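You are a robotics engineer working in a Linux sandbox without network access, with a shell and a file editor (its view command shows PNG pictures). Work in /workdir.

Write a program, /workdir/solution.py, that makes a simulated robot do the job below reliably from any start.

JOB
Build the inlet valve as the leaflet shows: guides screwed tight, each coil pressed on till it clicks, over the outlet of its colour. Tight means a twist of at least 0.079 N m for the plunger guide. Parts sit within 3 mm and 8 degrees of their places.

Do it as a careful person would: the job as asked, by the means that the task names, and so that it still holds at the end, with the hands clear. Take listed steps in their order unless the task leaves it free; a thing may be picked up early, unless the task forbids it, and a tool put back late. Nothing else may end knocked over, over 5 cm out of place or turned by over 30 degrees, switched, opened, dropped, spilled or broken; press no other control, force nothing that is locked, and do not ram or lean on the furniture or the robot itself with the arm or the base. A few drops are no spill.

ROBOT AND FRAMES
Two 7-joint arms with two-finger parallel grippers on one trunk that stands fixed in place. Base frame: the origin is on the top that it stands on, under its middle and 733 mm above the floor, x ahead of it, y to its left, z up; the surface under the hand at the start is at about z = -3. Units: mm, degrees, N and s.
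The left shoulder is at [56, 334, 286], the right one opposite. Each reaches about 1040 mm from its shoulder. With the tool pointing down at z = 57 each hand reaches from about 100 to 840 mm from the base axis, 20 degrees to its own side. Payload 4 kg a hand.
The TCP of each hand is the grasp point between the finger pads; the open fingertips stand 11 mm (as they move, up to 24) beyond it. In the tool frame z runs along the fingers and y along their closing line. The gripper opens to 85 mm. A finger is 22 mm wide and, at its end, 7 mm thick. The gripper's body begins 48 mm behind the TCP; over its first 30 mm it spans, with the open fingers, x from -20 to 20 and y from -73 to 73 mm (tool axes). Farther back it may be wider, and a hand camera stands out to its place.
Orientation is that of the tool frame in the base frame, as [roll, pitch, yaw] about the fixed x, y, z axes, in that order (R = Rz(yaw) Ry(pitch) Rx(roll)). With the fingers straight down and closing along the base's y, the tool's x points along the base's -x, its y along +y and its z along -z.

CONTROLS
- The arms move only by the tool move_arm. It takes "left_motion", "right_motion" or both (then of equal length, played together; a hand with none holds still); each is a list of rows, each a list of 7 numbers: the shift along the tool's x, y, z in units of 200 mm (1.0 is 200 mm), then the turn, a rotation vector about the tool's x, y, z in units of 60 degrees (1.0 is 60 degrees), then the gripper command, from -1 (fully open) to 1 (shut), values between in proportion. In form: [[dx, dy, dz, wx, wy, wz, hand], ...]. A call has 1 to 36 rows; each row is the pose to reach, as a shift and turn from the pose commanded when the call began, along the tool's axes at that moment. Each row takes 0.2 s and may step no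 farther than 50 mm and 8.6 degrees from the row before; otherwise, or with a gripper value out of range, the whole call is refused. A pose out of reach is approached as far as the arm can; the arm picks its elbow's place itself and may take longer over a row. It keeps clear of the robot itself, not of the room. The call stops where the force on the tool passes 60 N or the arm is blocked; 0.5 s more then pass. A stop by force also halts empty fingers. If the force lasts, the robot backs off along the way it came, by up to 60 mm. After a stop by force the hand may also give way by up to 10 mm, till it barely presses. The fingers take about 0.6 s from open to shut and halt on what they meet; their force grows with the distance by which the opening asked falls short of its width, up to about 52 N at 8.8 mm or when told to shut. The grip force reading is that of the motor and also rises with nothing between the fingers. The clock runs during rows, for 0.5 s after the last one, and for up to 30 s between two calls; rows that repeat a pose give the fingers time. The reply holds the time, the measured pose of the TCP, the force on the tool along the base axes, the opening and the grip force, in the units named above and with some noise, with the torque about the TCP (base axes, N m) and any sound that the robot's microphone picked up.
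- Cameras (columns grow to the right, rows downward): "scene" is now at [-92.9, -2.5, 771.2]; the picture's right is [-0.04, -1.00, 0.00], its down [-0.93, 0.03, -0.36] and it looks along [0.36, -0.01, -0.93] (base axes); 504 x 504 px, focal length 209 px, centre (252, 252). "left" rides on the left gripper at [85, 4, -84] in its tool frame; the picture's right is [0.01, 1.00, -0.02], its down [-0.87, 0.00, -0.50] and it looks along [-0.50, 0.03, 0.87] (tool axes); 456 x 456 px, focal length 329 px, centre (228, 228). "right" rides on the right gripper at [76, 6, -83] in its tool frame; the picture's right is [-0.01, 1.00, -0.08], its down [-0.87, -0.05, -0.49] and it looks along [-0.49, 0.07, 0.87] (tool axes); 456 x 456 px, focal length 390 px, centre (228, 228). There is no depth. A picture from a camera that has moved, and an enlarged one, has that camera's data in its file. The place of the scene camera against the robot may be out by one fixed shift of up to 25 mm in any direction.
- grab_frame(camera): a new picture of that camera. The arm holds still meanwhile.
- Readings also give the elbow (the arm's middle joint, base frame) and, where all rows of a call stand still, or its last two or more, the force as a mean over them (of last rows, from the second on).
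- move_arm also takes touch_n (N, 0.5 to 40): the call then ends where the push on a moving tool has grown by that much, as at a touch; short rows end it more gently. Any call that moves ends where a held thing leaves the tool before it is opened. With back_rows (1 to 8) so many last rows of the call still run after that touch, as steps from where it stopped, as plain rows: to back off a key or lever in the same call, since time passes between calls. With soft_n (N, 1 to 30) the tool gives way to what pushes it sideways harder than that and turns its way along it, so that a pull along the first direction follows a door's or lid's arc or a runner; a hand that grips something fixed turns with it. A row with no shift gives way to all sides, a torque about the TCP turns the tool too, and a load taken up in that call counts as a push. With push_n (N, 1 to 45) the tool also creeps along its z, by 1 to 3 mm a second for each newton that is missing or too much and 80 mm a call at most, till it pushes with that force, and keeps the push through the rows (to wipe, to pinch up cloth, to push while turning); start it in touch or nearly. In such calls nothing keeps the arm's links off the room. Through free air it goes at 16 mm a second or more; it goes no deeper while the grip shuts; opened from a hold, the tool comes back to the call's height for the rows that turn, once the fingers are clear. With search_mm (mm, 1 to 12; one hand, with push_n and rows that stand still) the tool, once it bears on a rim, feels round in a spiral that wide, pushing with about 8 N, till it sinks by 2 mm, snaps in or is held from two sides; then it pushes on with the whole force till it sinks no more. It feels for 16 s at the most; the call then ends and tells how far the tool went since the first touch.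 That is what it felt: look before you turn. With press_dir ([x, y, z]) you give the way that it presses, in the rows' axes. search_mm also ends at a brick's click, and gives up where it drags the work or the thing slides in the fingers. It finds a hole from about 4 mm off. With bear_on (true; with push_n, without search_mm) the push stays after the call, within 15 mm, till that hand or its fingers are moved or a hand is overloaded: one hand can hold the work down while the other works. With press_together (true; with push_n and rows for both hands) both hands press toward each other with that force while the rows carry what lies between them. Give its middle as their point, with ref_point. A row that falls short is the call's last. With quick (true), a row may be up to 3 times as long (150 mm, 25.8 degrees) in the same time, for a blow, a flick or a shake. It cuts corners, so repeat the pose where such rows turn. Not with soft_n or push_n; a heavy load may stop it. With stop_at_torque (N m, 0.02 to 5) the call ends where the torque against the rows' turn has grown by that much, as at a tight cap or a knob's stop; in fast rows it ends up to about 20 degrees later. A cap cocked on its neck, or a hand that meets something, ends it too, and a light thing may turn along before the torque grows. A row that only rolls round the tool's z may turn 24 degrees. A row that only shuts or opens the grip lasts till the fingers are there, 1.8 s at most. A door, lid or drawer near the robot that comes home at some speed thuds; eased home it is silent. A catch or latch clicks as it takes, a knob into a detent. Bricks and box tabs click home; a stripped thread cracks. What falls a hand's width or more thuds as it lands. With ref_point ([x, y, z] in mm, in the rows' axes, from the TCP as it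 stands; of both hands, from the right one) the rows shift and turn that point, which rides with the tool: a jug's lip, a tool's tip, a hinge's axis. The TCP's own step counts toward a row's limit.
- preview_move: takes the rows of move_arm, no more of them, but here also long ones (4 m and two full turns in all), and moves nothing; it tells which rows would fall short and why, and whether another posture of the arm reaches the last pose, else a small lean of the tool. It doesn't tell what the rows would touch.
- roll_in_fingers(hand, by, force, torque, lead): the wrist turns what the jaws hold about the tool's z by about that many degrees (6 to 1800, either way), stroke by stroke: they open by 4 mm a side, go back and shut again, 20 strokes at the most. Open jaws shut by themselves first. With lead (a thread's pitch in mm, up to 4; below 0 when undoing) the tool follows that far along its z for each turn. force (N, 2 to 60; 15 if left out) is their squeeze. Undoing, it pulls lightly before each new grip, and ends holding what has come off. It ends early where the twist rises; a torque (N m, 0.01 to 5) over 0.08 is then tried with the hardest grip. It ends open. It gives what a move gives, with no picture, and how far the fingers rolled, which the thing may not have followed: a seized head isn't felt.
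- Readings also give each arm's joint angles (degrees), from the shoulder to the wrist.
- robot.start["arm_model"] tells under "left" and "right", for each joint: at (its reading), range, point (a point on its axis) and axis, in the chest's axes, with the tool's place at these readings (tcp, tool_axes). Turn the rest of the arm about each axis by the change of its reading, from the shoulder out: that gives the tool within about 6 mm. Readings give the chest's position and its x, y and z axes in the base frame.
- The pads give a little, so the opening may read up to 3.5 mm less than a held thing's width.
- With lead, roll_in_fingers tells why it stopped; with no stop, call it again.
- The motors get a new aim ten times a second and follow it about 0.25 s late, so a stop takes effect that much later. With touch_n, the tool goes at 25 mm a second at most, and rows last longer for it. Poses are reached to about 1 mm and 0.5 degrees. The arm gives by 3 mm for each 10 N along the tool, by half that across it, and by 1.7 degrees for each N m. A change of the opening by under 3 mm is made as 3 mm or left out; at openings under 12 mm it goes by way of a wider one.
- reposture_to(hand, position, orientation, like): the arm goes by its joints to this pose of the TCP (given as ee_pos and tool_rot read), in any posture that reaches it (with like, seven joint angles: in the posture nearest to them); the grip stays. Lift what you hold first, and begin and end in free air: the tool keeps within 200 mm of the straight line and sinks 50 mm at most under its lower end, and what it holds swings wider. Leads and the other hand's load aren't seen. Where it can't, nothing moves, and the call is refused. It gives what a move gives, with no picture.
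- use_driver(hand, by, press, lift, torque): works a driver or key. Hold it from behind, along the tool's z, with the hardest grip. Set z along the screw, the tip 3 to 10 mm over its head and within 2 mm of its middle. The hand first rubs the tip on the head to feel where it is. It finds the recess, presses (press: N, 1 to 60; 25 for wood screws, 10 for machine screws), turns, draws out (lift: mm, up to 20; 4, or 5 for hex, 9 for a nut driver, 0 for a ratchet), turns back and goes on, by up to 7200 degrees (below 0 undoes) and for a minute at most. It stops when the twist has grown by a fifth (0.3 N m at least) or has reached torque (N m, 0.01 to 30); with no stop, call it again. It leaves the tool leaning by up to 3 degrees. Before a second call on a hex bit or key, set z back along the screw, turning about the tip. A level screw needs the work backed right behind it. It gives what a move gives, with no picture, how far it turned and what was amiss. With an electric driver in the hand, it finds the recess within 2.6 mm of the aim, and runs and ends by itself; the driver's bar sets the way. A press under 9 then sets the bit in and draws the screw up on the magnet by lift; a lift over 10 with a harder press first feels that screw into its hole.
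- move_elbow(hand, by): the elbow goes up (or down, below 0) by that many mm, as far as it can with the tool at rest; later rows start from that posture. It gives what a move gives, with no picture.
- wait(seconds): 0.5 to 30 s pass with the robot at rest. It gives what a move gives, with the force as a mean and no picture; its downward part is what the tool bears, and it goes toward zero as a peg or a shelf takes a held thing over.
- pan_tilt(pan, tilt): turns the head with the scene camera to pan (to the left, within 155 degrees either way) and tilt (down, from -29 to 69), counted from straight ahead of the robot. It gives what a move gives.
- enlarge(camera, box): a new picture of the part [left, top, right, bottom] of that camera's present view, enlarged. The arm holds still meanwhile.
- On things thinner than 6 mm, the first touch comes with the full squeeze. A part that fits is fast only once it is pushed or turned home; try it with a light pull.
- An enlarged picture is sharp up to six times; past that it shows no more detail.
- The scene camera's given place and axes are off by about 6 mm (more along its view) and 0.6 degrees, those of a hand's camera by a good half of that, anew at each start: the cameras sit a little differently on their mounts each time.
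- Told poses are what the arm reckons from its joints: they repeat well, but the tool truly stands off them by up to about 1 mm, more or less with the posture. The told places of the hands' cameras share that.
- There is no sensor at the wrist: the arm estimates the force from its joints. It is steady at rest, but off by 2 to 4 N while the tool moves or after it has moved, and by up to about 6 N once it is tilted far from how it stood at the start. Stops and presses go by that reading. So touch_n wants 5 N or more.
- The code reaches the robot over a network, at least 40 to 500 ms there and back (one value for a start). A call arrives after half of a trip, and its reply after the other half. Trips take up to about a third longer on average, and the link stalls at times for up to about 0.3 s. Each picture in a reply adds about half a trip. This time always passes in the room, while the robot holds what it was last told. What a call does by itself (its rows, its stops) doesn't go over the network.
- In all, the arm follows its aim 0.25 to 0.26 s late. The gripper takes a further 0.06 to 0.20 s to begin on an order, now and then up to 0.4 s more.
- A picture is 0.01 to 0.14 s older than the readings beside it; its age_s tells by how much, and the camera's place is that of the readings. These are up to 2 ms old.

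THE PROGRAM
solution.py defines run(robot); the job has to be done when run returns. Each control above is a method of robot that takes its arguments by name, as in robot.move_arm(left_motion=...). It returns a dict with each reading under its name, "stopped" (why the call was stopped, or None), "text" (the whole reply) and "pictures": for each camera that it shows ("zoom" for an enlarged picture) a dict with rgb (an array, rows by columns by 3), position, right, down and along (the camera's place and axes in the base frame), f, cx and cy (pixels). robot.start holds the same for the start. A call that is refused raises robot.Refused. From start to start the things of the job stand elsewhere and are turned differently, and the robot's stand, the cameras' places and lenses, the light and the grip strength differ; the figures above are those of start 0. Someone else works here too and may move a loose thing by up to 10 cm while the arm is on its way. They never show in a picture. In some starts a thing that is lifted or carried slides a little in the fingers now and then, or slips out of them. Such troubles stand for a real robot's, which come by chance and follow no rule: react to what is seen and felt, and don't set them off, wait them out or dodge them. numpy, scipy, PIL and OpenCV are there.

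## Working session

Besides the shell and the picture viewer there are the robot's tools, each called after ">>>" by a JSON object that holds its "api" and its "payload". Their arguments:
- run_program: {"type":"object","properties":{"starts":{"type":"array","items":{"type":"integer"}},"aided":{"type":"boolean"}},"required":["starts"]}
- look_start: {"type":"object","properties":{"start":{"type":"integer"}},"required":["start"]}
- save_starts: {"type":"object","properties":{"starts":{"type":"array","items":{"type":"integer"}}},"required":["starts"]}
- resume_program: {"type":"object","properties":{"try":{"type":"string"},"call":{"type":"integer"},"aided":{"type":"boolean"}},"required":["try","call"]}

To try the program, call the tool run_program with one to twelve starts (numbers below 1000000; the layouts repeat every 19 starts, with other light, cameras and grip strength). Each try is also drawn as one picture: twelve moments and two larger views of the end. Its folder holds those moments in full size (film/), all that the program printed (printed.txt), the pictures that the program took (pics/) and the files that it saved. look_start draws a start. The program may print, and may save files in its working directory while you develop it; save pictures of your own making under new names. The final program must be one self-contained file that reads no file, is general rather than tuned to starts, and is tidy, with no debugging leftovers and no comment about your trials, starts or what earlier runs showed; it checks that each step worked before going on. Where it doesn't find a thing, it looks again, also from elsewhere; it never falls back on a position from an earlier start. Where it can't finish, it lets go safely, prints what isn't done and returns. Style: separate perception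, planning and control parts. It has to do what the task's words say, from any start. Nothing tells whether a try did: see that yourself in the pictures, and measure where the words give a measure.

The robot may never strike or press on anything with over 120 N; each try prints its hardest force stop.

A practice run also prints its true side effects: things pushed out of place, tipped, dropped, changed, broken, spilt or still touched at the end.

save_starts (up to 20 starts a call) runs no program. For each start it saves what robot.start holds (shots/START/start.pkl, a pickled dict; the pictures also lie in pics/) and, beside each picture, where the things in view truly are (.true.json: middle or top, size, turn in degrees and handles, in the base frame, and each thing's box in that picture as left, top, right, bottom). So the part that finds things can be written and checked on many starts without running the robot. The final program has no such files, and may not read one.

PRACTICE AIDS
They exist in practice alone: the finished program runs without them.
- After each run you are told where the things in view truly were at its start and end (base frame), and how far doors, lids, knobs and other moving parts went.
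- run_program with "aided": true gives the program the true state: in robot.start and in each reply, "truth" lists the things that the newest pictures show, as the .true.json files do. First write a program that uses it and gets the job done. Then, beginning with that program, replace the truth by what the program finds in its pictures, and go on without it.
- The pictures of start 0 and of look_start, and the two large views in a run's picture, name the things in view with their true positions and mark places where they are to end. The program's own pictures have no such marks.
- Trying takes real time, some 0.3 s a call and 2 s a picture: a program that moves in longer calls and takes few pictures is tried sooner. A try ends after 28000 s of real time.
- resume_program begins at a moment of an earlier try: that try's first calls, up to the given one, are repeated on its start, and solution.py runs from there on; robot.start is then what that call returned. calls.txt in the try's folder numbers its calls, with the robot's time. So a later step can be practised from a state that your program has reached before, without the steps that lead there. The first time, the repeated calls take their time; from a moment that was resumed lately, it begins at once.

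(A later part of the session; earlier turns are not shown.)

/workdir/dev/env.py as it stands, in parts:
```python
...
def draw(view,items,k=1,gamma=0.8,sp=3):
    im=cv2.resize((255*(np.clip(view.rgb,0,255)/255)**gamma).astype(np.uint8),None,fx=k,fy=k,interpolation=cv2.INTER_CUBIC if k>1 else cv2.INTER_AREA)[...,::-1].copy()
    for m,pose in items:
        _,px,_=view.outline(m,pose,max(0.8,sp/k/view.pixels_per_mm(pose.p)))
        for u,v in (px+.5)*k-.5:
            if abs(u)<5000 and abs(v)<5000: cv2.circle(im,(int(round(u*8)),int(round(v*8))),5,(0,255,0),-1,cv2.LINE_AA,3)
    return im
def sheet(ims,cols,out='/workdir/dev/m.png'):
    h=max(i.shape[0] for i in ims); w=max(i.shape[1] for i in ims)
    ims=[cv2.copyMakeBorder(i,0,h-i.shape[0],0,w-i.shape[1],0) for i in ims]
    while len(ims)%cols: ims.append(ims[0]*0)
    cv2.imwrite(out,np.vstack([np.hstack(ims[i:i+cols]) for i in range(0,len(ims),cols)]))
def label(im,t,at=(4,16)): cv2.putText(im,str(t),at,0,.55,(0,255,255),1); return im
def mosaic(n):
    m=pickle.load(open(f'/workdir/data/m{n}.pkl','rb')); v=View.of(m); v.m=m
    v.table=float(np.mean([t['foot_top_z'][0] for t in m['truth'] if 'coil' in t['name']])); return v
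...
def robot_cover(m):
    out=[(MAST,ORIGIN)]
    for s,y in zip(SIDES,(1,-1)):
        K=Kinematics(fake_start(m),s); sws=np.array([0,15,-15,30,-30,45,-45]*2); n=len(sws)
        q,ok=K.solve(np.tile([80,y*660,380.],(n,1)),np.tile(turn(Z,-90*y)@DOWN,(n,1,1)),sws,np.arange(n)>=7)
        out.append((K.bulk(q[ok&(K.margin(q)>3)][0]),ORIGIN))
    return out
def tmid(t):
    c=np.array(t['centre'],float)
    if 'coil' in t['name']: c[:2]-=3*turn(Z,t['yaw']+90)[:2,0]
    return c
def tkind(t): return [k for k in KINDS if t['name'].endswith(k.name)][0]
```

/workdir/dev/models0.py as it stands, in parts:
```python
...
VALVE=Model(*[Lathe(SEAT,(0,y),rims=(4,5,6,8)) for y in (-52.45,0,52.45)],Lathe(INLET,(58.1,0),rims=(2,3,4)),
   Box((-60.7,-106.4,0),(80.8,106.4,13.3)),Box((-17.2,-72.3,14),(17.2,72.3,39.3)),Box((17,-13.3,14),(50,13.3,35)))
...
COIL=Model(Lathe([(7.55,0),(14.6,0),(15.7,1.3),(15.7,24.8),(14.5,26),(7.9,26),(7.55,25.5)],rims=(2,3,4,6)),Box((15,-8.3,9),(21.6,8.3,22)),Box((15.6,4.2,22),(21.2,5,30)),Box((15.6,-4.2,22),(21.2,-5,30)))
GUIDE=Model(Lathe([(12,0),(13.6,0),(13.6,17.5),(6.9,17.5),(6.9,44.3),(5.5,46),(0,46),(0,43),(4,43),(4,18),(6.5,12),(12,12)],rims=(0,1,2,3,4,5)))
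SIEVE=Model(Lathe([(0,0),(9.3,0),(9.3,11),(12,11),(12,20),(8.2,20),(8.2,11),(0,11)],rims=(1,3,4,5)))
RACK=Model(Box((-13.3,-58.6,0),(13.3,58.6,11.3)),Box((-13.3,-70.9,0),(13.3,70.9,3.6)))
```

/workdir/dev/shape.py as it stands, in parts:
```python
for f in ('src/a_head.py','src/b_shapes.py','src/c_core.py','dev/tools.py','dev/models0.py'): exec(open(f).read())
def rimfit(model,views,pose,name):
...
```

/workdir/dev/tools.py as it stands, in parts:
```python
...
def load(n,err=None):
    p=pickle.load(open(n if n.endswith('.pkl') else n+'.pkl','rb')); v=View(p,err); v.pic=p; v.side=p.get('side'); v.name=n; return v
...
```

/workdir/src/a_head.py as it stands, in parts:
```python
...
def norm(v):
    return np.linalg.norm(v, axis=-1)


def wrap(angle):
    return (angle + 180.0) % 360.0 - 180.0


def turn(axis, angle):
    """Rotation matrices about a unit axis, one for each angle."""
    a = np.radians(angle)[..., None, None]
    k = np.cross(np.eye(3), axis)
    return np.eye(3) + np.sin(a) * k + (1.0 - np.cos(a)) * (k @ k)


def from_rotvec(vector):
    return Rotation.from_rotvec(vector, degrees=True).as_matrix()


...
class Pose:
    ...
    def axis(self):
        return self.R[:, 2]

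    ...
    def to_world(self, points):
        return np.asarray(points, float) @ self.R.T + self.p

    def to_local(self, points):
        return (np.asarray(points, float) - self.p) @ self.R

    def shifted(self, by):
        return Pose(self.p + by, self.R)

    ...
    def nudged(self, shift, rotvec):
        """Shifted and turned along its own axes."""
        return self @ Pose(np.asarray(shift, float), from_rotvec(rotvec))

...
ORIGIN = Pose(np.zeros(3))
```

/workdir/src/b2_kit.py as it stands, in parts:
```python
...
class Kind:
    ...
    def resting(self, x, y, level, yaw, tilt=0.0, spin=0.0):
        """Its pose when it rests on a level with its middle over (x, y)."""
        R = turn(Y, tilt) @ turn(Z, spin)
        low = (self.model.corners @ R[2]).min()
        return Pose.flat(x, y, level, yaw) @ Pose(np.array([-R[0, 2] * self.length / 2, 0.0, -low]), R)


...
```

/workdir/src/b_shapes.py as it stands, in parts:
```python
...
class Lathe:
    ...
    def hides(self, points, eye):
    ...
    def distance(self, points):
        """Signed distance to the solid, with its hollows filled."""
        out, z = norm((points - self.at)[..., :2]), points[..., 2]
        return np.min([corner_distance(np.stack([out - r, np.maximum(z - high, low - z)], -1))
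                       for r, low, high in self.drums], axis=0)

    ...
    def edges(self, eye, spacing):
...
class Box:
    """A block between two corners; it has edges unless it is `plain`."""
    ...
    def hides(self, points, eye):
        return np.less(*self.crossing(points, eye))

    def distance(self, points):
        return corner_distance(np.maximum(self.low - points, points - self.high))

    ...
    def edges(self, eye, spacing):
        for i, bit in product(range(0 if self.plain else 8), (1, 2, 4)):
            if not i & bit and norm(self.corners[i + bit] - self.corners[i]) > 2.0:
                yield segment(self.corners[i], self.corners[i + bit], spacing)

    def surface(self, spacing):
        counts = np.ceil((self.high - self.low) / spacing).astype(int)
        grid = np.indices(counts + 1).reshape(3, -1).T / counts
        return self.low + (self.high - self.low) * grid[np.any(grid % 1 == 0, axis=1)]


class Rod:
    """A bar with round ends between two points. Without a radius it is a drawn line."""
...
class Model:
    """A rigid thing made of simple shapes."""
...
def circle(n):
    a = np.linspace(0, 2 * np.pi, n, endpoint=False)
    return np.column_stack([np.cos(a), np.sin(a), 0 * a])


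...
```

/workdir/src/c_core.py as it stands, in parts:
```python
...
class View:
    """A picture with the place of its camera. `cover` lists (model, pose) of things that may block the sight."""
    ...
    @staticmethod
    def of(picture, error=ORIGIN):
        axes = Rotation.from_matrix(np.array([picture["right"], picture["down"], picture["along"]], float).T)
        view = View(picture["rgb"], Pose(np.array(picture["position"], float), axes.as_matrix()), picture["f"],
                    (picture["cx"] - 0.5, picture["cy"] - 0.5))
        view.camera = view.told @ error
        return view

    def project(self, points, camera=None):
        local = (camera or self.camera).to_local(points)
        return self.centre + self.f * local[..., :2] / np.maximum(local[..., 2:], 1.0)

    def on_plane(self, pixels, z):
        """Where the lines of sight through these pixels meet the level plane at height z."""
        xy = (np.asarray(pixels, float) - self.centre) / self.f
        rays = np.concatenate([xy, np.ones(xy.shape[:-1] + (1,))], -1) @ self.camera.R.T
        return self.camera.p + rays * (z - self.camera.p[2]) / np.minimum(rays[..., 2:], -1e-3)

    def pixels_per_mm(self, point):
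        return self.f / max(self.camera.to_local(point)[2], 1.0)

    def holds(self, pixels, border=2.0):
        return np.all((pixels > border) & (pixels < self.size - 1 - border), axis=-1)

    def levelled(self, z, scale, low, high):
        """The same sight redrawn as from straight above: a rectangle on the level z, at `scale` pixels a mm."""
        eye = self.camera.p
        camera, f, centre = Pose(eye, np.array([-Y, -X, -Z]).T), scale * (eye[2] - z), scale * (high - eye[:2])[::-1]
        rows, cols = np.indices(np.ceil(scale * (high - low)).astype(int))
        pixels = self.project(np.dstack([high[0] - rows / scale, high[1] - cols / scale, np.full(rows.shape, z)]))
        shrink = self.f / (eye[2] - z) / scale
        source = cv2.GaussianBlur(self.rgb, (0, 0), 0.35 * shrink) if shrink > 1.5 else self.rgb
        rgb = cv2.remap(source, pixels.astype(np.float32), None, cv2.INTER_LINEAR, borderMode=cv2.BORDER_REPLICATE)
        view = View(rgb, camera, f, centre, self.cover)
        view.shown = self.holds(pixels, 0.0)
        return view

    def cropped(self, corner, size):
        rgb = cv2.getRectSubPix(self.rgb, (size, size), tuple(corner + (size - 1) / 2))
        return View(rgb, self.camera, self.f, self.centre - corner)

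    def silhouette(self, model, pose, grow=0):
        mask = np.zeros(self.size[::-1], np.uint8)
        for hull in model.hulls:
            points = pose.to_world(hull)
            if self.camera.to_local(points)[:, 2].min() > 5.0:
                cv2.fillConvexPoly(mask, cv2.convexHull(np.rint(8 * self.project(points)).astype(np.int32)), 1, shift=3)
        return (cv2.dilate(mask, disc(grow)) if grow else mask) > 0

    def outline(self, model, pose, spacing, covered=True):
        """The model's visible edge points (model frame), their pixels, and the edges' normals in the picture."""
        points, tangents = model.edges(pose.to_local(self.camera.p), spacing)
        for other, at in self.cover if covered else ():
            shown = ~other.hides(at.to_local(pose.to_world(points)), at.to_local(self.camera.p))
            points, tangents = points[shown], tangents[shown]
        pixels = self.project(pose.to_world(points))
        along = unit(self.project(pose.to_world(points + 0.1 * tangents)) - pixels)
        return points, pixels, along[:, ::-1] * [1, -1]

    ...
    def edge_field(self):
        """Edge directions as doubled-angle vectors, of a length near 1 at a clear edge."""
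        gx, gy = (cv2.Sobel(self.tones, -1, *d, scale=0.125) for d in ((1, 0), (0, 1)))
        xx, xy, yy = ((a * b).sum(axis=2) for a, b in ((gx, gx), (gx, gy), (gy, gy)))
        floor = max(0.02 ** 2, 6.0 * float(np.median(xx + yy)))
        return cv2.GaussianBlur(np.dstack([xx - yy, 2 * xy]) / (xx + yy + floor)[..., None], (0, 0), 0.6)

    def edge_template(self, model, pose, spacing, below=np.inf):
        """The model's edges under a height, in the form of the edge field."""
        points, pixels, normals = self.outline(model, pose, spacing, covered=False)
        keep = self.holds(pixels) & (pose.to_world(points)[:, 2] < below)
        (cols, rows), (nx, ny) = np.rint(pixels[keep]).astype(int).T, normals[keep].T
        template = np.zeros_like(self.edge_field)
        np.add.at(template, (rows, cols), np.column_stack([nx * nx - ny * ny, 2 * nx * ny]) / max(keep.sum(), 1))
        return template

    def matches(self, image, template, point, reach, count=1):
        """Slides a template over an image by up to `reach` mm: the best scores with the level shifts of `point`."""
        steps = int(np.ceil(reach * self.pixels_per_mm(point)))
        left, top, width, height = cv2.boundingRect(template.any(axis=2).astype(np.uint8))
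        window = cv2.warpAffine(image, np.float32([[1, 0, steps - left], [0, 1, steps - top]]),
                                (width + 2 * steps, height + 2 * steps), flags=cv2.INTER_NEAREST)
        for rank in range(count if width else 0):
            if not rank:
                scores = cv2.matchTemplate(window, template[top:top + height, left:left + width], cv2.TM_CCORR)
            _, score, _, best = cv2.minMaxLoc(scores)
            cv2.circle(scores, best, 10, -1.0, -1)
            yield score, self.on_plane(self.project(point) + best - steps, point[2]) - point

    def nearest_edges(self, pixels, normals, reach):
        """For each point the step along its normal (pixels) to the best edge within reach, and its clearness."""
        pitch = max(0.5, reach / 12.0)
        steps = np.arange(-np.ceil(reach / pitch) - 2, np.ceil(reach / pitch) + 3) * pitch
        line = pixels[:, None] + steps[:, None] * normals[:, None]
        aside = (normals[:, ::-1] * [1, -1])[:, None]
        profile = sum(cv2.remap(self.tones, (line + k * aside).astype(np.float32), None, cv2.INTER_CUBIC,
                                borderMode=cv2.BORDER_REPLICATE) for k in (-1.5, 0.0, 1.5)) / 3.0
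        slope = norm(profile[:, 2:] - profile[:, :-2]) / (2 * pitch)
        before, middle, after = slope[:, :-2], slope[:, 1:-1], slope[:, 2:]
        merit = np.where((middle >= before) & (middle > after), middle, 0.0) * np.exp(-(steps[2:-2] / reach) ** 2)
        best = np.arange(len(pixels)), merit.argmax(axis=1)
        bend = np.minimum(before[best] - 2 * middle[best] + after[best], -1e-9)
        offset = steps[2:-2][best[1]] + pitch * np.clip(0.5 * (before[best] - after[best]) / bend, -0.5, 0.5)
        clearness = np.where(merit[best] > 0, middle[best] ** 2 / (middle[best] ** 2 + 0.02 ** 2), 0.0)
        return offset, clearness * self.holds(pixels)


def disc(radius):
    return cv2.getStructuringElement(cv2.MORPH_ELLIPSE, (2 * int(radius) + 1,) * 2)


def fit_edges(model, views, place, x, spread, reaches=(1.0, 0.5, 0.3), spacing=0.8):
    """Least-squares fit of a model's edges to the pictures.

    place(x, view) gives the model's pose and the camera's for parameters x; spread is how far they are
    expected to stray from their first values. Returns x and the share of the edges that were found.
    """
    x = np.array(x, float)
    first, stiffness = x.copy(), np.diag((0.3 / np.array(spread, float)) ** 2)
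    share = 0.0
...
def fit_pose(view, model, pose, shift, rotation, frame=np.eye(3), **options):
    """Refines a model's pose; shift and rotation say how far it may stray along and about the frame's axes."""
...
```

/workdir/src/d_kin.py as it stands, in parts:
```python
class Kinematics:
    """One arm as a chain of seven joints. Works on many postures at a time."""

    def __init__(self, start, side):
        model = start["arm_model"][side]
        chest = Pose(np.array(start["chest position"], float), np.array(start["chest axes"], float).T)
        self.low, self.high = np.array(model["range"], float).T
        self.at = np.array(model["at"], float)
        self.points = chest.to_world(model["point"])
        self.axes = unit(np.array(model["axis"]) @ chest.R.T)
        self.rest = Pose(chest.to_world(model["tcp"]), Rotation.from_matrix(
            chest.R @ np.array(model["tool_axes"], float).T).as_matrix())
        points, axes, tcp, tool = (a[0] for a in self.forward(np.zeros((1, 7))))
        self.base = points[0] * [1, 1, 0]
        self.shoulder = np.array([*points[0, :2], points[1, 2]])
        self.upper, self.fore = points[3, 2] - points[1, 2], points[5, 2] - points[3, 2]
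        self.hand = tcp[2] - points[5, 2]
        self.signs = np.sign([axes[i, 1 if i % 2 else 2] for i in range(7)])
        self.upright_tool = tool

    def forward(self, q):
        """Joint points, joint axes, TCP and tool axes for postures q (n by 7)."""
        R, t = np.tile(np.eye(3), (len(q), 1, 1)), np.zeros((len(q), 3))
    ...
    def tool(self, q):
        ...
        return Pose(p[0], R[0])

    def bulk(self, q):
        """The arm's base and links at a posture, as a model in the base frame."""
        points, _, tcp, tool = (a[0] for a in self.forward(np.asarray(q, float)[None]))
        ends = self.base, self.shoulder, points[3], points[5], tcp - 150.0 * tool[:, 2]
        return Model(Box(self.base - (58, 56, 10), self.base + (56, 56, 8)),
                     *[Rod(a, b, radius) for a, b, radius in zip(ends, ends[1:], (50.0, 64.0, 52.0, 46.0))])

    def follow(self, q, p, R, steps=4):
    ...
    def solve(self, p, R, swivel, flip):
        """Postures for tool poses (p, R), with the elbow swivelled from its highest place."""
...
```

```bash
cd /workdir && python3 - <<'E'
def sub(path, old, new, count=1):
    s=open(path).read(); assert old in s, (path, old); open(path,'w').write(s.replace(old,new,count))
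p='src/c_core.py'
s=open(p).read()
s=s[:s.index("def fit_edges(")]
s=s.replace('''    def of(picture, error=ORIGIN):
        axes = Rotation.from_matrix(np.array([picture["right"], picture["down"], picture["along"]], float).T)
        view = View(picture["rgb"], Pose(np.array(picture["position"], float), axes.as_matrix()), picture["f"],
                    (picture["cx"] - 0.5, picture["cy"] - 0.5))
        view.camera = view.told @ error
        return view
''','''    def of(picture):
        axes = Rotation.from_matrix(np.array([picture["right"], picture["down"], picture["along"]], float).T)
        return View(picture["rgb"], Pose(np.array(picture["position"], float), axes.as_matrix()), picture["f"],
                    (picture["cx"] - 0.5, picture["cy"] - 0.5))
''')
s=s.replace('''    def project(self, points, camera=None):
        local = (camera or self.camera).to_local(points)
''','''    def project(self, points):
        local = self.camera.to_local(points)
''')
s=s.replace('''    def outline(self, model, pose, spacing, covered=True):
        """The model's visible edge points (model frame), their pixels, and the edges' normals in the picture."""
        points, tangents = model.edges(pose.to_local(self.camera.p), spacing)
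        for other, at in self.cover if covered else ():
            shown = ~other.hides(at.to_local(pose.to_world(points)), at.to_local(self.camera.p))
            points, tangents = points[shown], tangents[shown]
''','''    def clear(self, points, of=None):
        """Which points lie in the picture with nothing in front of them; `of` is the model that they belong to."""
        shown = self.holds(self.project(points))
        for other, at in self.cover:
            if other is not of and shown.any():
                shown[shown] = ~other.hides(at.to_local(points[shown]), at.to_local(self.camera.p))
        return shown

    def outline(self, model, pose, spacing):
        """The model's visible edge points (model frame), their pixels, and the edges' normals in the picture."""
        points, tangents = model.edges(pose.to_local(self.camera.p), spacing)
        shown = self.clear(pose.to_world(points), model)
        points, tangents = points[shown], tangents[shown]
''')
s=s.replace('''        points, pixels, normals = self.outline(model, pose, spacing, covered=False)
        keep = self.holds(pixels) & (pose.to_world(points)[:, 2] < below)
''','''        points, pixels, normals = self.outline(model, pose, spacing)
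        keep = pose.to_world(points)[:, 2] < below
''')
s=s.replace("view = View(rgb, camera, f, centre, self.cover)","view = View(rgb, camera, f, centre)")
s=s.replace("        return offset, clearness * self.holds(pixels)","        return offset, clearness")
s+='''def fit_pose(views, model, pose, shift, rotation, frame=np.eye(3), reaches=(1.5, 0.8, 0.4, 0.3), spacing=0.8):
    """Fits a model's edges to pictures. Returns its pose and the share of its edges that were found there.

    `shift` and `rotation` say how far it is expected to stray along and about the frame's axes; `reaches`
    how far an edge is sought in each round.
    """
    middle = pose.to_world(model.middle)
    stiffness = np.diag((0.3 / np.maximum([*shift, *rotation], 1e-3)) ** 2)

    def moved(x):
        R = from_rotvec(frame @ x[3:])
        return Pose(middle + frame @ x[:3] + R @ (pose.p - middle), R @ pose.R)

    def misses(x):
        at = moved(x)
        return np.concatenate([np.sum((view.project(at.to_world(points)) - goals) * normals, axis=1)
                               for view, points, goals, normals in matched])

    x, share = np.zeros(6), 0.0
    for reach in reaches:
        matched, clearness, grain = [], [], []
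        for view in views:
            points, pixels, normals = view.outline(model, moved(x), spacing)
            if len(points) >= 12:
                scale = view.pixels_per_mm(middle)
                offset, clear = view.nearest_edges(pixels, normals, max(reach * scale, 1.5))
                matched.append((view, points, pixels + offset[:, None] * normals, normals / scale))
                clearness.append(clear)
                grain.append(np.full(len(clear), max(0.25 * reach, 0.15, 0.4 / scale)))
        if not matched:
            return pose, 0.0
        clearness, grain, miss = np.concatenate(clearness), np.concatenate(grain), misses(x)
        J = np.column_stack([(misses(x + 0.01 * e) - miss) / 0.01 for e in np.eye(6)])
        step = np.zeros(6)
        for widen in (4.0, 2.0, 1.5, 1.0, 1.0):
            weight = clearness / (1.0 + ((miss + J @ step) / (widen * grain)) ** 2) ** 2
            step = -np.linalg.solve(J.T @ (weight[:, None] * J) + stiffness, J.T @ (weight * miss) + stiffness @ x)
        x = x + step
        share = float(np.mean(clearness * (np.abs(miss + J @ step) < 2.0 * grain)))
    return moved(x), share
'''
open(p,'w').write(s)
E
cat > src/c2_find.py <<'E'


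WORK_LOW, WORK_HIGH = np.array([-260.0, -640.0]), np.array([800.0, 640.0])
HUES = {"red": (-40, 14), "orange": (14, 45), "green": (85, 180), "blue": (180, 265)}
COARSE = dict(reaches=(6.0, 3.0, 1.5, 1.0, 0.7), spacing=2.0)


@dataclass(eq=False)
class Part:
    """A loose part as it was last seen; `tilt` names the face that it rests on."""
    kind: Kind
    colour: str
    pose: Pose
    tilt: float
    score: float

    @property
    def middle(self):
        return self.pose.to_world(self.kind.shell.middle)


def best_of(scored, count=1):
    """The pairs (thing, score) with the highest scores."""
    return sorted(scored, key=lambda item: -item[1])[:count]


def find_fixture(view, model, table, yaws, lean=ORIGIN):
    """Searches the whole table for a large thing: by its low edges first, then by all of them."""
    coarse, fine = (view.levelled(table, scale, WORK_LOW, WORK_HIGH) for scale in (0.3, 0.6))
    for other, at in view.cover:
        coarse.edge_field[coarse.silhouette(other, at, 4)] = 0.0
    middle = np.array([300.0, 0.0, table])
    guesses = []
    for yaw in yaws:
        pose = Pose.flat(*middle, yaw) @ lean
        template = coarse.edge_template(model, pose, 3.0, below=table + 45.0)
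        guesses += [(pose.shifted(shift), score)
                    for shift, score in coarse.matches(coarse.edge_field, template, middle, 520.0, 3)]
    guesses = [(pose.shifted(shift), score) for pose, _ in best_of(guesses, 40)
               for shift, score in fine.matches(fine.edge_field, fine.edge_template(model, pose, 3.0), pose.p, 10.0)]
    fits = [fit_pose([view], model, pose, (20, 20, 0), (0, 0, 10), **COARSE) for pose, _ in best_of(guesses, 4)]
    return best_of(fits)[0]


def find_near(view, model, pose, reach):
    """The pose in which a fixture appears to a camera whose place is only roughly known."""
    flat = view.levelled(pose.p[2], 0.6, pose.p[:2] - 220.0, pose.p[:2] + 220.0)
    flat.edge_field[~flat.shown] = 0.0
    guesses = [(at.shifted(shift), score) for at in (pose.shifted(rise * Z) for rise in (-12.0, 0.0, 12.0))
               for shift, score in flat.matches(flat.edge_field, flat.edge_template(model, at, 2.0), at.p, reach)]
    fits = [fit_pose([view], model, at, (10, 10, 10), (0.5, 0.5, 3), reaches=(4, 2.5, 1.5, 1, 0.6, 0.4), spacing=1.5)
            for at, _ in guesses]
    return best_of(fits + [(pose, 0.0)])[0]


def hand_eye(sightings, valve, level=None):
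    """The error of a hand camera's told place and the valve's true pose, from views of it in several postures.

    Each sighting is a view and the valve's pose as it appears there; `level` is the table's height, if known.
    """
    spots = [view.outline(VALVE, seen, 10.0)[0] for view, seen in sightings]

    def misses(x):
        error, pose = ORIGIN.nudged(x[:3], x[3:6]), valve.nudged(x[6:9], x[9] * Z)
        out = [x[:6] / (30.0, 30.0, 30.0, 2.0, 2.0, 2.0), [0.0 if level is None else 20.0 * (pose.p[2] - level)]]
        for (view, seen), points in zip(sightings, spots):
            measured = view.camera.to_local(seen.to_world(points))
            expected = (view.told @ error).to_local(pose.to_world(points))
            out.append((expected[:, :2] * measured[:, 2:] / expected[:, 2:] - measured[:, :2]).ravel())
        return np.concatenate(out)

    x = least_squares(misses, np.zeros(10)).x
    return ORIGIN.nudged(x[:3], x[3:6]), valve.nudged(x[6:9], x[9] * Z)


def hues_of(pixels):
    hue, saturation, _ = cv2.cvtColor(np.float32(pixels)[None], cv2.COLOR_RGB2HSV)[0].T
    return (hue + 60.0) % 360.0 - 60.0, saturation


def colour_of(pixels):
    """The name of the colour that most of these RGB pixels have."""
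    hue, saturation = hues_of(pixels)
    strong = saturation > np.where((hue > 85) & (hue < 265), 0.35, 0.55)
    shares = {name: np.mean(strong & (hue > low) & (hue <= high)) for name, (low, high) in HUES.items()}
    name = max(shares, key=shares.get)
    return name if shares[name] > 0.3 else "plain"


def outlet_colours(views, valve):
    """The colour of each seat's outlet collar."""
    patch = Box(COLLAR - (2.0, 3.0, 0.1), COLLAR + (2.0, 3.0, 0.1)).surface(1.0)
    seen = []
    for seat in SEATS:
        pixels = [(view, view.project(valve.to_world(seat + patch))) for view in views]
        rgb = np.vstack([view.rgb[tuple(np.int32(at[view.holds(at)]).T[::-1])] for view, at in pixels]).mean(axis=0)
        seen.append(dict(zip(("red", "green", "blue"), rgb / rgb.sum())))
    return max(permutations(COIL.colours), key=lambda order: sum(s[colour] for s, colour in zip(seen, order)))


def surface_deviation(flat, ground, scale):
    """By how many times its own scatter each pixel differs from the colour of a level surface around it."""
    light = np.log(cv2.GaussianBlur(flat.rgb, (0, 0), 0.7 * scale) + 4.0)
    tones = np.dstack([light.mean(axis=2), -np.diff(light, axis=2)])
    deviation = 3.0 * norm((tones - np.median(tones[ground], axis=0)) / (0.6, 0.15, 0.15))
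    for _ in range(2):
        plain = ground & (deviation < 3.0)
        if plain.sum() < 50:
            break
        weighted = cv2.resize(np.dstack([tones, np.ones_like(tones[..., 0])]) * plain[..., None], None,
                              fx=0.125, fy=0.125, interpolation=cv2.INTER_AREA)
        around = cv2.resize(cv2.GaussianBlur(weighted, (0, 0), 2.5 * scale), flat.size)
        excess = tones - around[..., :3] / (around[..., 3:] + 1e-6)
        scatter = np.cov(excess[plain][::5].T) + np.diag([0.12, 0.012, 0.015]) ** 2
        deviation = norm(excess @ np.linalg.cholesky(np.linalg.inv(scatter)))
    return deviation


def table_outline(view, table, around):
    """The corners of the table top that a view shows around a point."""
    flat = view.levelled(table, 0.5, WORK_LOW, WORK_HIGH)
    free = flat.shown & ~np.any([flat.silhouette(model, pose) for model, pose in view.cover], axis=0)
    near = norm(np.dstack(np.indices(free.shape)[::-1]) - flat.project(around)) < 200
    plain = np.uint8(free & (surface_deviation(flat, free & near, 0.5) < 4.0))
    _, labels = cv2.connectedComponents(cv2.morphologyEx(plain, cv2.MORPH_OPEN, disc(4)))
    top = np.isin(labels, np.unique(labels[near & (labels > 0)]))
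    return flat.on_plane(cv2.convexHull(cv2.findNonZero(np.uint8(top)))[:, 0], table)


class PartFinder:
    """Finds the loose parts that a view shows within a rectangle of the table."""
    PATCH = 60.0

    def __init__(self, view, scene, low, high, scale):
        self.view, self.scene, self.scale = view, scene, scale
        self.flat = flat = view.levelled(scene.table, scale, low, high)
        top = cv2.fillConvexPoly(np.zeros(flat.size[::-1], np.uint8), np.int32(flat.project(scene.top)), 1)
        self.free = cv2.erode(top & flat.shown, disc(4 * scale)) > 0
        for model, pose in view.cover:
            self.free &= ~flat.silhouette(model, pose, 2.0 * scale)
        self.board, rack = flat.silhouette(BOARD, scene.valve), flat.silhouette(RACK, scene.rack)
        self.odd, self.known = np.zeros_like(self.free), np.zeros_like(self.free)
        for ground in (self.board, ~self.board & ~rack):
            inner = self.free & (cv2.erode(np.uint8(ground), disc(1.5 * scale)) > 0)
            if inner.sum() > 600 * scale ** 2:
                self.odd |= inner & (surface_deviation(flat, inner, scale) > 6.0)
                self.known |= inner

    def shows(self, points, room):
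        """Which points are in plain sight, with so many mm around them."""
        pixels = self.flat.project(points)
        inside = self.flat.holds(pixels)
        cols, rows = np.int32(pixels[inside]).T
        depth = cv2.distanceTransform(np.pad(np.uint8(self.free), 1), cv2.DIST_L2, 3)
        inside[inside] = depth[rows + 1, cols + 1] > room * self.scale
        return inside

    def parts(self):
        """All that may be a part, each with a score near 1 where it is sure."""
        found, left = self._racked_plungers(), self.odd.copy()
        for part in found:
            left &= ~self.flat.silhouette(part.kind.model, part.pose, 3.0 * self.scale)
        for _ in range(30):
            solid = cv2.morphologyEx(np.uint8(left), cv2.MORPH_OPEN, disc(1.2 * self.scale))
            count, labels, stats, _ = cv2.connectedComponentsWithStats(solid)
            areas = stats[1:, cv2.CC_STAT_AREA] / self.scale ** 2
            if count < 2 or areas.max() < 20.0:
                break
            taken = blob = labels == areas.argmax() + 1
            for part, score in best_of(self._guesses(blob, left)):
                covered = self.flat.silhouette(part.kind.model, part.pose, 3.0 * self.scale)
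                if score > 0.35 and (covered & blob).any():
                    found.append(part)
                    taken = covered
            left &= ~taken
        return found

    def _guesses(self, blob, left):
        """Resting parts that may account for a blob, or for a piece of it."""
        depth = cv2.distanceTransform(np.uint8(blob), cv2.DIST_L2, 3)
        core = np.argwhere(depth >= 0.6 * depth.max())
        seed = core[norm(core - core.mean(axis=0)).argmin()][::-1]
        half = int(self.PATCH * self.scale)
        patch = self.flat.cropped(seed - half, 2 * half)
        evidence = np.float32(left) - np.float32(self.known & ~self.odd)
        image = np.dstack([patch.edge_field, cv2.getRectSubPix(evidence, patch.size, tuple(seed - 0.5))])
        around = cv2.circle(np.zeros(blob.shape, np.uint8), seed, half // 4, 1, -1) > 0
        colour, area = colour_of(self.flat.rgb[blob & around]), blob.sum() / self.scale ** 2
        for kind, rise in product(KINDS, (0.0, BOARD_TOP) if (self.board & blob).any() else (0.0,)):
            if colour not in kind.colours or area < 0.2 * kind.body.radius * kind.length:
                continue
            level = self.scene.table + rise
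            aim = self.flat.on_plane(seed, level + min(kind.length / 2, kind.body.radius))
            for tilt, spin in kind.rests:
                for yaw in range(0, 360, 15) if tilt % 180 or kind.terminals else (0,):
                    pose = kind.resting(*aim[:2], level, yaw, tilt, spin)
                    for shift, score in patch.matches(image, self._template(patch, kind.model, pose), aim, 18.0):
                        score -= 0.05 * (tilt > 135)
                        if self.scene.over_board(aim + shift) == bool(rise):
                            yield Part(kind, colour, pose.shifted(shift), tilt, score), score

    def _template(self, patch, model, pose):
        inside = patch.silhouette(model, pose)
        grown = [cv2.dilate(np.uint8(inside), disc(mm * self.scale)) > 0 for mm in (1.5, 4.5)]
        rim = grown[1] & ~grown[0]
        region = inside / max(inside.sum(), 1) * 0.4 - rim / max(rim.sum(), 1) * 0.3
        return np.dstack([0.5 * patch.edge_template(model, pose, 1.5), np.float32(region)])

    def _racked_plungers(self):
        """Plungers that stand in the rack or on it, found by their edges alone."""
        rack, view = self.scene.rack, View(self.view.rgb, self.view.camera, self.view.f, self.view.centre)
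        view.cover = self.view.cover + [(RACK, rack)]
        guesses = []
        for y in range(-64, 65, 16):
            pose = Pose(rack.to_world((0.0, y, RACK_FLOOR)))
            if view.clear(pose.to_world([(0, 0, 10), (0, 0, 26)])).all():
                template = view.edge_template(PLUNGER.model, pose, 0.8)
                guesses += [(pose.shifted(shift), score)
                            for shift, score in view.matches(view.edge_field, template, pose.p, 10.0)]
        found = []
        for pose, _ in best_of(guesses, 6):
            pose, share = fit_pose([view], PLUNGER.model, pose, (2, 2, 0.3), (1, 1, 0))
            if share > 0.55 and all(norm(pose.p - part.pose.p) > 6.0 for part in found):
                found.append(Part(PLUNGER, "plain", pose, 0.0, 0.3 + share))
        return found


def refine_resting(views, part):
    """The exact pose of a part on the table, and the share of its edges that show there."""
    kind, frame = part.kind, part.pose.R
    spin = 10.0 if kind.terminals else 0.0
    if part.tilt % 180:
        frame, tight, loose = turn(Z, Pose(ORIGIN.p, frame[:, ::-1]).yaw), (0.0, 1.0, 10.0), (0.0, 15.0, 15.0)
    else:
        tight, loose = (0.5, 0.5, spin), (6.0, 6.0, spin)
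    reaches = (3.0, 2.0, 1.2, 0.7, 0.4, 0.3)
    level = fit_pose(views, kind.model, part.pose, (4, 4, 0.15), tight, frame, reaches)
    leaning = fit_pose(views, kind.model, level[0], (4, 4, 3.0), loose, frame, reaches)
    return leaning if leaning[1] > level[1] + 0.12 else level


def refine_held(views, kind, pose, tool):
    """The exact pose of a part between the fingers, and the share of its edges that show there."""
    spin = 3.0 if kind.terminals else 0.0
    firm = fit_pose(views, kind.model, pose, (0.6, 0.3, 0.4), (1.0, 2.0, spin), tool.R)
    starts = [pose.shifted(tool.R @ (x, 0, z)) for x, z in ((0, 0), (3, 0), (-3, 0), (0, 5), (0, -5))]
    slid = best_of([fit_pose(views, kind.model, start, (3, 0.3, 3), (2.0, 12.0, 3 * spin), tool.R,
                             (3.0, 2.0, 1.2, 0.7, 0.4, 0.3)) for start in starts[:1 if firm[1] > 0.7 else None]])[0]
    return slid if slid[1] > firm[1] + 0.1 else firm


class Scene:
    """What is known of the table and of the things on it."""
    SURE = 0.62

    def __init__(self, valve, leaflet):
        self.valve, self.leaflet, self.rack, self.top = valve, leaflet, None, None
        self.fitted, self.loose, self.hints = {}, [], []
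        self.manifold, self.assembly = MANIFOLD, VALVE

    @property
    def table(self):
        return self.valve.p[2]

    def over_board(self, point):
        return BOARD.distance(self.valve.to_local(point) * (1, 1, 0) + Z) < 0.0

    def note_fitted(self, step, height):
        self.fitted[step] = [shape.moved(step.place + height * Z) for shape in step.kind.model.shapes]
        self.manifold = Model(*MANIFOLD.shapes, *(shape for shapes in self.fitted.values() for shape in shapes))
        self.assembly = Model(*BOARD.shapes, *self.manifold.shapes)

    def tall_things(self):
        return [(self.manifold, self.valve), (LEAFLET_BULK, self.leaflet), (MAST, ORIGIN)]

    def things(self, but=None):
        low = [(BOARD, self.valve)] + ([(RACK, self.rack)] if self.rack else [])
        return self.tall_things() + low + [(part.kind.model, part.pose) for part in self.loose if part is not but]

    def take_in(self, finder):
        """Replaces what was believed to lie in the finder's sight by what it sees there."""
        found = finder.parts()
        sure = [part for part in found if part.score >= self.SURE]
        self.hints += [part.middle for part in found if part.score < self.SURE]
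        self.loose = sure + [old for old in self.loose
                             if not finder.shows(old.middle[None], old.kind.model.radius)[0]
                             and all(norm(old.middle - new.middle) > 12.0 for new in sure)]

    def wanted(self, step):
        return [part for part in self.loose if part.kind is step.kind and part.colour == step.colour]
E
python3 - <<'E'
p='/workdir/src/c_core.py'
s=open(p).read()
s=s.replace('''by up to `reach` mm: the best scores with the level shifts of `point`."""''','''by up to `reach` mm: the best level shifts of `point`, with scores."""''')
s=s.replace("yield score, self.on_plane(self.project(point) + best - steps, point[2]) - point","yield self.on_plane(self.project(point) + best - steps, point[2]) - point, score")
open(p,'w').write(s)
p='/workdir/src/d_kin.py'
s=open(p).read()
s=s.replace('''        return Model(Box(self.base - (58, 56, 10), self.base + (56, 56, 8)),
                     *[Rod(a, b, radius) for a, b, radius in zip(ends, ends[1:], (50.0, 64.0, 52.0, 46.0))])
''','''        return Model(*self.pedestal.shapes, *[Rod(a, b, r) for a, b, r in zip(ends, ends[1:], self.RADII)])
''').replace("ends = self.base, self.shoulder,","ends = self.shoulder,").replace('''Works on many postures at a time."""
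''','''Works on many postures at a time."""
    RADII = (68.0, 52.0, 46.0)
''').replace('''        self.upright_tool = tool
''','''        self.upright_tool = tool
        self.pedestal = Model(Box(self.base - (58, 56, 10), self.base + (56, 56, 8)), Rod(self.base, self.shoulder, 52.0),
                              Box(self.base + (-55, 0, 0), self.base + (-15, 70 * np.sign(self.base[1]), 50)))
''')
s="\n\n# ======================================================================== planning\n\n"+s
open(p,'w').write(s)
E
cat > dev/t_parts.py <<'E'
exec(open('/workdir/dev/env.py').read())
def setup(n):
    """corrected scene view and fixtures, with the camera's shift taken from the truth"""
    f=f'/workdir/data/w{n}.pkl'; v=mosaic(n); v.cover=robot_cover(v.m)
    if not os.path.exists(f):
        V,_=find_fixture(v,VALVE,-5,range(-60,60,4)); V,s=fit_pose([v],VALVE,V,(20,20,30),(0,0,5),reaches=(3,2,1,1,.7),spacing=1.5)
        v.camera=v.camera.shifted([0,0,v.table-V.p[2]]); V=V.shifted([0,0,v.table-V.p[2]])
        v.cover+=[(VALVE,V)]; Lf,sl=find_fixture(v,LEAFLET,v.table,np.arange(-70,71,2),LEAFLET_LEAN)
        v.cover+=[(LEAFLET,Lf)]; K,sk=find_fixture(v,RACK,v.table,range(0,180,4))
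        S=Scene(V,Lf); S.rack=K; v.cover=robot_cover(v.m)+S.tall_things(); S.top=table_outline(v,v.table,V.p)
        P=PartFinder(v,S,WORK_LOW,WORK_HIGH,1.0).parts()
        d=[tmid(t)-p.middle for t in v.m['truth'] for p in P if t['name'].endswith(p.kind.name) and p.score>.75 and p.kind in (COIL,DIAPHRAGM) and norm(tmid(t)-p.middle)<45]
        d=np.median(d,axis=0)*[1,1,0]; v.camera=v.camera.shifted(d); V,K,Lf=[a.shifted(d) for a in (V,K,Lf)]; print('   shift',v.camera.p-v.told.p,'shares %.2f %.2f %.2f'%(s,sl,sk))
        pickle.dump([(a.p,a.R) for a in (v.camera,V,K,Lf)],open(f,'wb'))
    v.camera,V,K,Lf=[Pose(*a) for a in pickle.load(open(f,'rb'))]
    S=Scene(V,Lf); S.rack=K; v.cover=robot_cover(v.m)+S.tall_things(); S.top=table_outline(v,v.table,V.p)
    return v,S
if __name__=='__main__':
  for n in map(int,sys.argv[1:]):
    v,S=setup(n); t=time.time()
    F=PartFinder(v,S,WORK_LOW,WORK_HIGH,1.2); P=F.parts(); t=time.time()-t
    used=set(); out=[]
    for x in v.m['truth']:
        c=[p for p in P if norm((p.middle-tmid(x))[:2])<9 and p.kind is tkind(x)]
        if not c: out.append('MISS_%s%s'%(tkind(x).name[0],'' if 'plunger' in x['name'] else x['centre'])); continue
        p=c[0]; used.add(p); bad=abs(p.tilt-x['tilt'])>10 or (p.kind is COIL and (p.colour not in x['name'] or abs(wrap(p.pose.yaw-x['yaw']-90))>15)) or (p.kind is GUIDE and abs(wrap(np.degrees(np.arctan2(p.pose.axis[1],p.pose.axis[0]))-x['yaw']))>15)
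        out.append('%s%.2f%s'%(p.kind.name[0],p.score,'!BAD tilt %d %s yaw %d/%d'%(p.tilt,p.colour,p.pose.yaw,x['yaw']) if bad else ''))
    print(n,'%.1fs'%t,' '.join(sorted(out)),'| extra',[(p.kind.name[0],p.tilt,*p.middle[:2].round().tolist(),round(p.score,2)) for p in P if p not in used and p.score>.55],sum(p not in used for p in P),flush=True)
    im=draw(F.flat,[(p.kind.model,p.pose) for p in P]); im[~F.known]//=2; im[F.odd,2]=255; cv2.imwrite(f'/workdir/dev/f{n}.png',im)
E
export OMP_NUM_THREADS=1 OPENBLAS_NUM_THREADS=1; (python3 dev/t_parts.py 95 96 97 98 99 100 101 102 103 > /tmp/a.txt 2>&1 & python3 dev/t_parts.py 104 105 106 107 108 109 110 111 112 113 > /tmp/b.txt 2>&1; wait); cat /tmp/a.txt /tmp/b.txt | cut -c1-420
```

```text
95 6.6s c0.94!BAD tilt 172 green yaw 0/-87 c1.00 c1.00 d1.04 d1.04 d1.05 g0.80 g0.88 g0.91 p0.94 p0.99 p1.08 s1.06 | extra [('p', 0, -40.0, 42.0, 0.56)] 2
96 6.6s MISS_s[205.0, -465.0, 8.0] c0.93 c0.95 c1.00 d1.06 d1.07 d1.09 g0.76 g0.92 g1.03 p1.04 p1.06 p1.10 | extra [('p', 0.0, 256.0, 124.0, 0.91), ('p', 0.0, 252.0, 249.0, 0.97), ('p', 0, -35.0, 45.0, 0.56)] 7
97 5.2s c0.96 c0.99 c1.03 d0.99 d1.11 d1.14 g0.88 g0.89 g1.06 p1.08 p1.19 p1.23 s0.99 | extra [('p', 0.0, 332.0, 153.0, 0.9)] 2
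   shift [-1.28 16.3  16.69] shares 0.64 0.14 0.87
Traceback (most recent call last):
  File "/workdir/dev/t_parts.py", line 25, in <module>
    if not c: out.append('MISS_%s%s'%(tkind(x).name[0],'' if 'plunger' in x['name'] else x['centre'])); continue
                                      ~~~~~^^^
  File "<string>", line 35, in tkind
IndexError: list index out of range
   shift [-16.84  -7.18  14.73] shares 0.60 0.52 0.88
104 6.3s c0.92 c0.94 c0.96 d0.99 d1.01 d1.02 g0.89 g0.99 g1.00 p0.90 p1.01 p1.06 s1.02 | extra [('p', 0.0, 227.0, 282.0, 0.88), ('p', 0, -32.0, -50.0, 0.65)] 6
   shift [10.56 12.73 16.16] shares 0.78 0.53 0.78
105 6.4s c0.98 c1.00 c1.00 d1.04 d1.05 d1.10 g0.95 g0.97 g1.06 p0.98 p0.99 p1.02 s0.86 | extra [('p', 0.0, 391.0, 224.0, 0.87), ('p', 0.0, 374.0, 114.0, 0.88), ('p', 0, -83.0, 33.0, 0.63), ('p', 0, -47.0, 37.0, 0.63), ('p', 0, -40.0, 44.0, 0.62), ('p', 0, -32.0, 50.0, 0.6), ('p', 0, -75.0, 34.0, 0.58)] 9
   shift [ 7.08 14.   23.36] shares 0.77 0.47 0.79
106 7.0s MISS_p c0.91 c0.96 c1.00 d0.94 d1.11 d1.12 g0.95 g1.02 g1.03 p1.07 p1.13 s1.10 | extra [('p', 0.0, 249.0, 152.0, 0.92), ('p', 0.0, 249.0, 262.0, 0.86)] 9
   shift [11.15 15.35 20.31] shares 0.77 0.33 0.86
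107 7.6s c0.88 c0.97 c0.97 d1.08 d1.11 d1.13 g0.83 g0.94 g0.97 p0.92 p0.92 p0.96 s1.06 | extra [('p', 0.0, 302.0, 324.0, 0.97), ('d', 103, 525.0, -271.0, 0.58), ('d', 0, -109.0, 20.0, 0.55), ('p', 0, -30.0, 47.0, 0.57)] 14
   shift [ 4.78 19.16 -3.53] shares 0.53 0.55 0.57
108 4.5s MISS_g MISS_g MISS_g MISS_p MISS_p c0.91 c0.96 c1.01 d1.08 d1.08 p0.97 s1.13 | extra [('p', 0.0, 232.0, 165.0, 0.86), ('p', 0.0, 228.0, 225.0, 1.03), ('p', 0.0, 222.0, 100.0, 0.89), ('p', 0.0, 226.0, 205.0, 0.87), ('g', 103, 320.0, 247.0, 0.99), ('g', 103, 244.0, 338.0, 1.04), ('g', 103, 173.0, 210.0, 0.93), ('p', 0, 171.0, 398.0, 0.57)] 9
   shift [-10.56   3.65  13.25] shares 0.71 0.53 0.87
109 4.9s c0.98 c0.98 c1.03 d0.65 d1.11 d1.11 g0.97 g1.01 g1.01 p1.06 p1.11 p1.20 s1.08 | extra [('p', 0.0, 261.0, 165.0, 0.89)] 2
   shift [-14.47  -8.02  19.84] shares 0.75 0.46 0.91
110 4.5s c0.97 c0.99 c1.02 d1.05 d1.10 g0.86 g0.97 g1.07 p1.04 p1.11 p1.13 s1.01 | extra [('p', 0.0, 288.0, 158.0, 0.89), ('p', 0.0, 271.0, 266.0, 0.87)] 6
   shift [ -0.1  -20.66   6.  ] shares 0.67 0.54 0.89
111 5.8s c0.89 c0.97 c0.99 d1.04 d1.12 d1.12 g0.80 g0.83 g0.87 p0.91 p0.96 p0.99 s1.05 | extra [('p', 0, -37.0, -47.0, 0.65), ('p', 0, -28.0, -53.0, 0.68), ('p', 0, -47.0, -37.0, 0.57), ('p', 0, -17.0, -57.0, 0.62)] 9
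   shift [ 7.16 12.03 20.5 ] shares 0.75 0.49 0.70
112 6.3s c0.95 c0.99 c1.00 d1.05 d1.06 d1.07 g0.74 g1.01 g1.04 p1.09 p1.14 p1.14 s1.04 | extra [('p', 0.0, 259.0, 223.0, 0.87), ('p', 0.0, 274.0, 288.0, 0.86)] 9
   shift [-13.82  -2.58  21.6 ] shares 0.76 0.48 0.77
113 6.4s c0.97 c0.99 c0.99 d1.06 d1.10 d1.12 g0.97 g0.99 g1.02 p1.04 p1.09 p1.12 s0.98 | extra [('p', 0.0, 315.0, 202.0, 0.92), ('p', 0.0, 324.0, 290.0, 0.87), ('p', 0, -32.0, 48.0, 0.62), ('s', 0, 237.0, 100.0, 0.62)] 9
```

```bash
cd /workdir && cat > /tmp/t.py <<'E'
exec(open('/workdir/dev/t_parts.py').read().split("if __name__")[0])
print([ (t['name'],t['centre'],t['size']) for t in mosaic(98).m['truth'] if not any(t['name'].endswith(k.name) for k in KINDS)])
ims=[]
for n in (95,97,105,107,108,111,113):
    v,S=setup(n); P=PartFinder(v,S,WORK_LOW,WORK_HIGH,1.2).parts()
    A=[];B=[]
    for x in v.m['truth']:
        c=[p for p in P if norm((p.middle-tmid(x))[:2])<20 and p.kind is tkind(x) and p.score>.8 and p.kind in (COIL,DIAPHRAGM,SIEVE)]
        if c:
            pose,s=refine_resting([v],c[0]); A.append(v.project(pose.to_world(c[0].kind.shell.middle))); B.append(tmid(x))
    A=np.array(A);B=np.array(B)
    def res(x):
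        v.camera=Pose(v.told.p+x[:3],from_rotvec(x[3:])@v.told.R); return np.r_[(v.project(B)-A).ravel(),x[3:]*1.0]
    c0=v.camera; r=least_squares(res,np.zeros(6)); print(n,len(A),r.x,'rms',np.sqrt(np.mean(r.fun**2)).round(2),'valve-based',c0.p-v.told.p)
    res(r.x); V,s=fit_pose([v],VALVE,S.valve,(20,20,30),(0,0,5),**COARSE); print('     valve z',V.p[2].round(1),'table',round(v.table,1),round(s,2))
    V,s=fit_pose([v],VALVE,Pose(np.r_[V.p[:2],v.table],V.R),(20,20,0),(0,0,5),**COARSE); print('     at table share',round(s,2))
    c=v.project(V.p); cv=v.cropped(c-170,340); ims.append(label(draw(cv,[(VALVE,V)],k=1.5,sp=6),n))
sheet(ims[:6],3)
E
python3 /tmp/t.py
```

```text
[('inlet valve leaflet', [355.0, -355.0, 128.0], [420.0, 193.0, 265.0])]
95 7 [  4.71 -11.68  13.08  -0.14   0.5    0.37] rms 0.29 valve-based [ -7.21 -10.    19.95]
     valve z -14.2 table -3.0 0.93
     at table share 0.47
97 7 [-12.16  -0.07   5.89   0.44   0.26   0.47] rms 0.29 valve-based [-19.37   8.75  15.07]
     valve z -16.1 table -6.0 0.94
     at table share 0.5
105 7 [11.57  7.15  3.39  0.13 -0.35  0.25] rms 0.34 valve-based [10.56 12.73 16.16]
     valve z -13.7 table -4.0 0.88
     at table share 0.47
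107 7 [ 9.64 15.22  8.36 -0.14 -0.38  0.27] rms 0.29 valve-based [11.15 15.35 20.31]
     valve z -12.9 table -4.0 0.91
     at table share 0.5
108 6 [ 1.42 19.37 13.64  0.19  0.17  0.28] rms 0.22 valve-based [ 4.78 19.16 -3.53]
     valve z -19.0 table -9.0 0.77
     at table share 0.53
111 7 [  9.99 -14.07  -2.42   0.04   0.34  -0.84] rms 0.33 valve-based [ -0.1  -20.66   6.  ]
     valve z -13.9 table -4.0 0.91
     at table share 0.5
113 7 [-10.18  -9.46  10.32   0.29  -0.07   0.13] rms 0.3 valve-based [-13.82  -2.58  21.6 ]
     valve z -18.2 table -8.0 0.87
     at table share 0.53
```

```bash
cd /workdir && sed -i 's/^def tkind(t): .*/def tkind(t): return ([k for k in KINDS if t["name"].endswith(k.name)]+[None])[0]/' dev/env.py && sed -i "s/for x in v.m\['truth'\]:/for x in filter(tkind,v.m['truth']):/" dev/t_parts.py && cat > /tmp/t.py <<'E'
exec(open('/workdir/dev/t_parts.py').read().split("if __name__")[0])
ims=[]
for n in (98,107):
    v,S=setup(n); print(S.leaflet.p,S.leaflet.yaw,S.valve.p,S.valve.yaw)
    im=draw(v,[(VALVE,S.valve),(LEAFLET,S.leaflet),(RACK,S.rack)],k=0.5,sp=4)
    for m,p in v.cover:
        c,_=cv2.findContours(np.uint8(v.silhouette(m,p)),cv2.RETR_LIST,cv2.CHAIN_APPROX_NONE); cv2.drawContours(im,[x//2 for x in c],-1,(0,0,255),1)
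    cv2.polylines(im,[np.int32(v.project(S.top)/2)],True,(255,255,0),1)
    ims.append(im)
sheet(ims,2)
E
python3 /tmp/t.py
```

```text
[710.67 510.56  -4.  ] 46.61217232393569 [191.29 -62.85  -4.  ] -45.28739514808753
[774.7  315.34  -4.  ] -8.89600902848098 [266.72  50.07  -4.  ] -8.874870900030748
```

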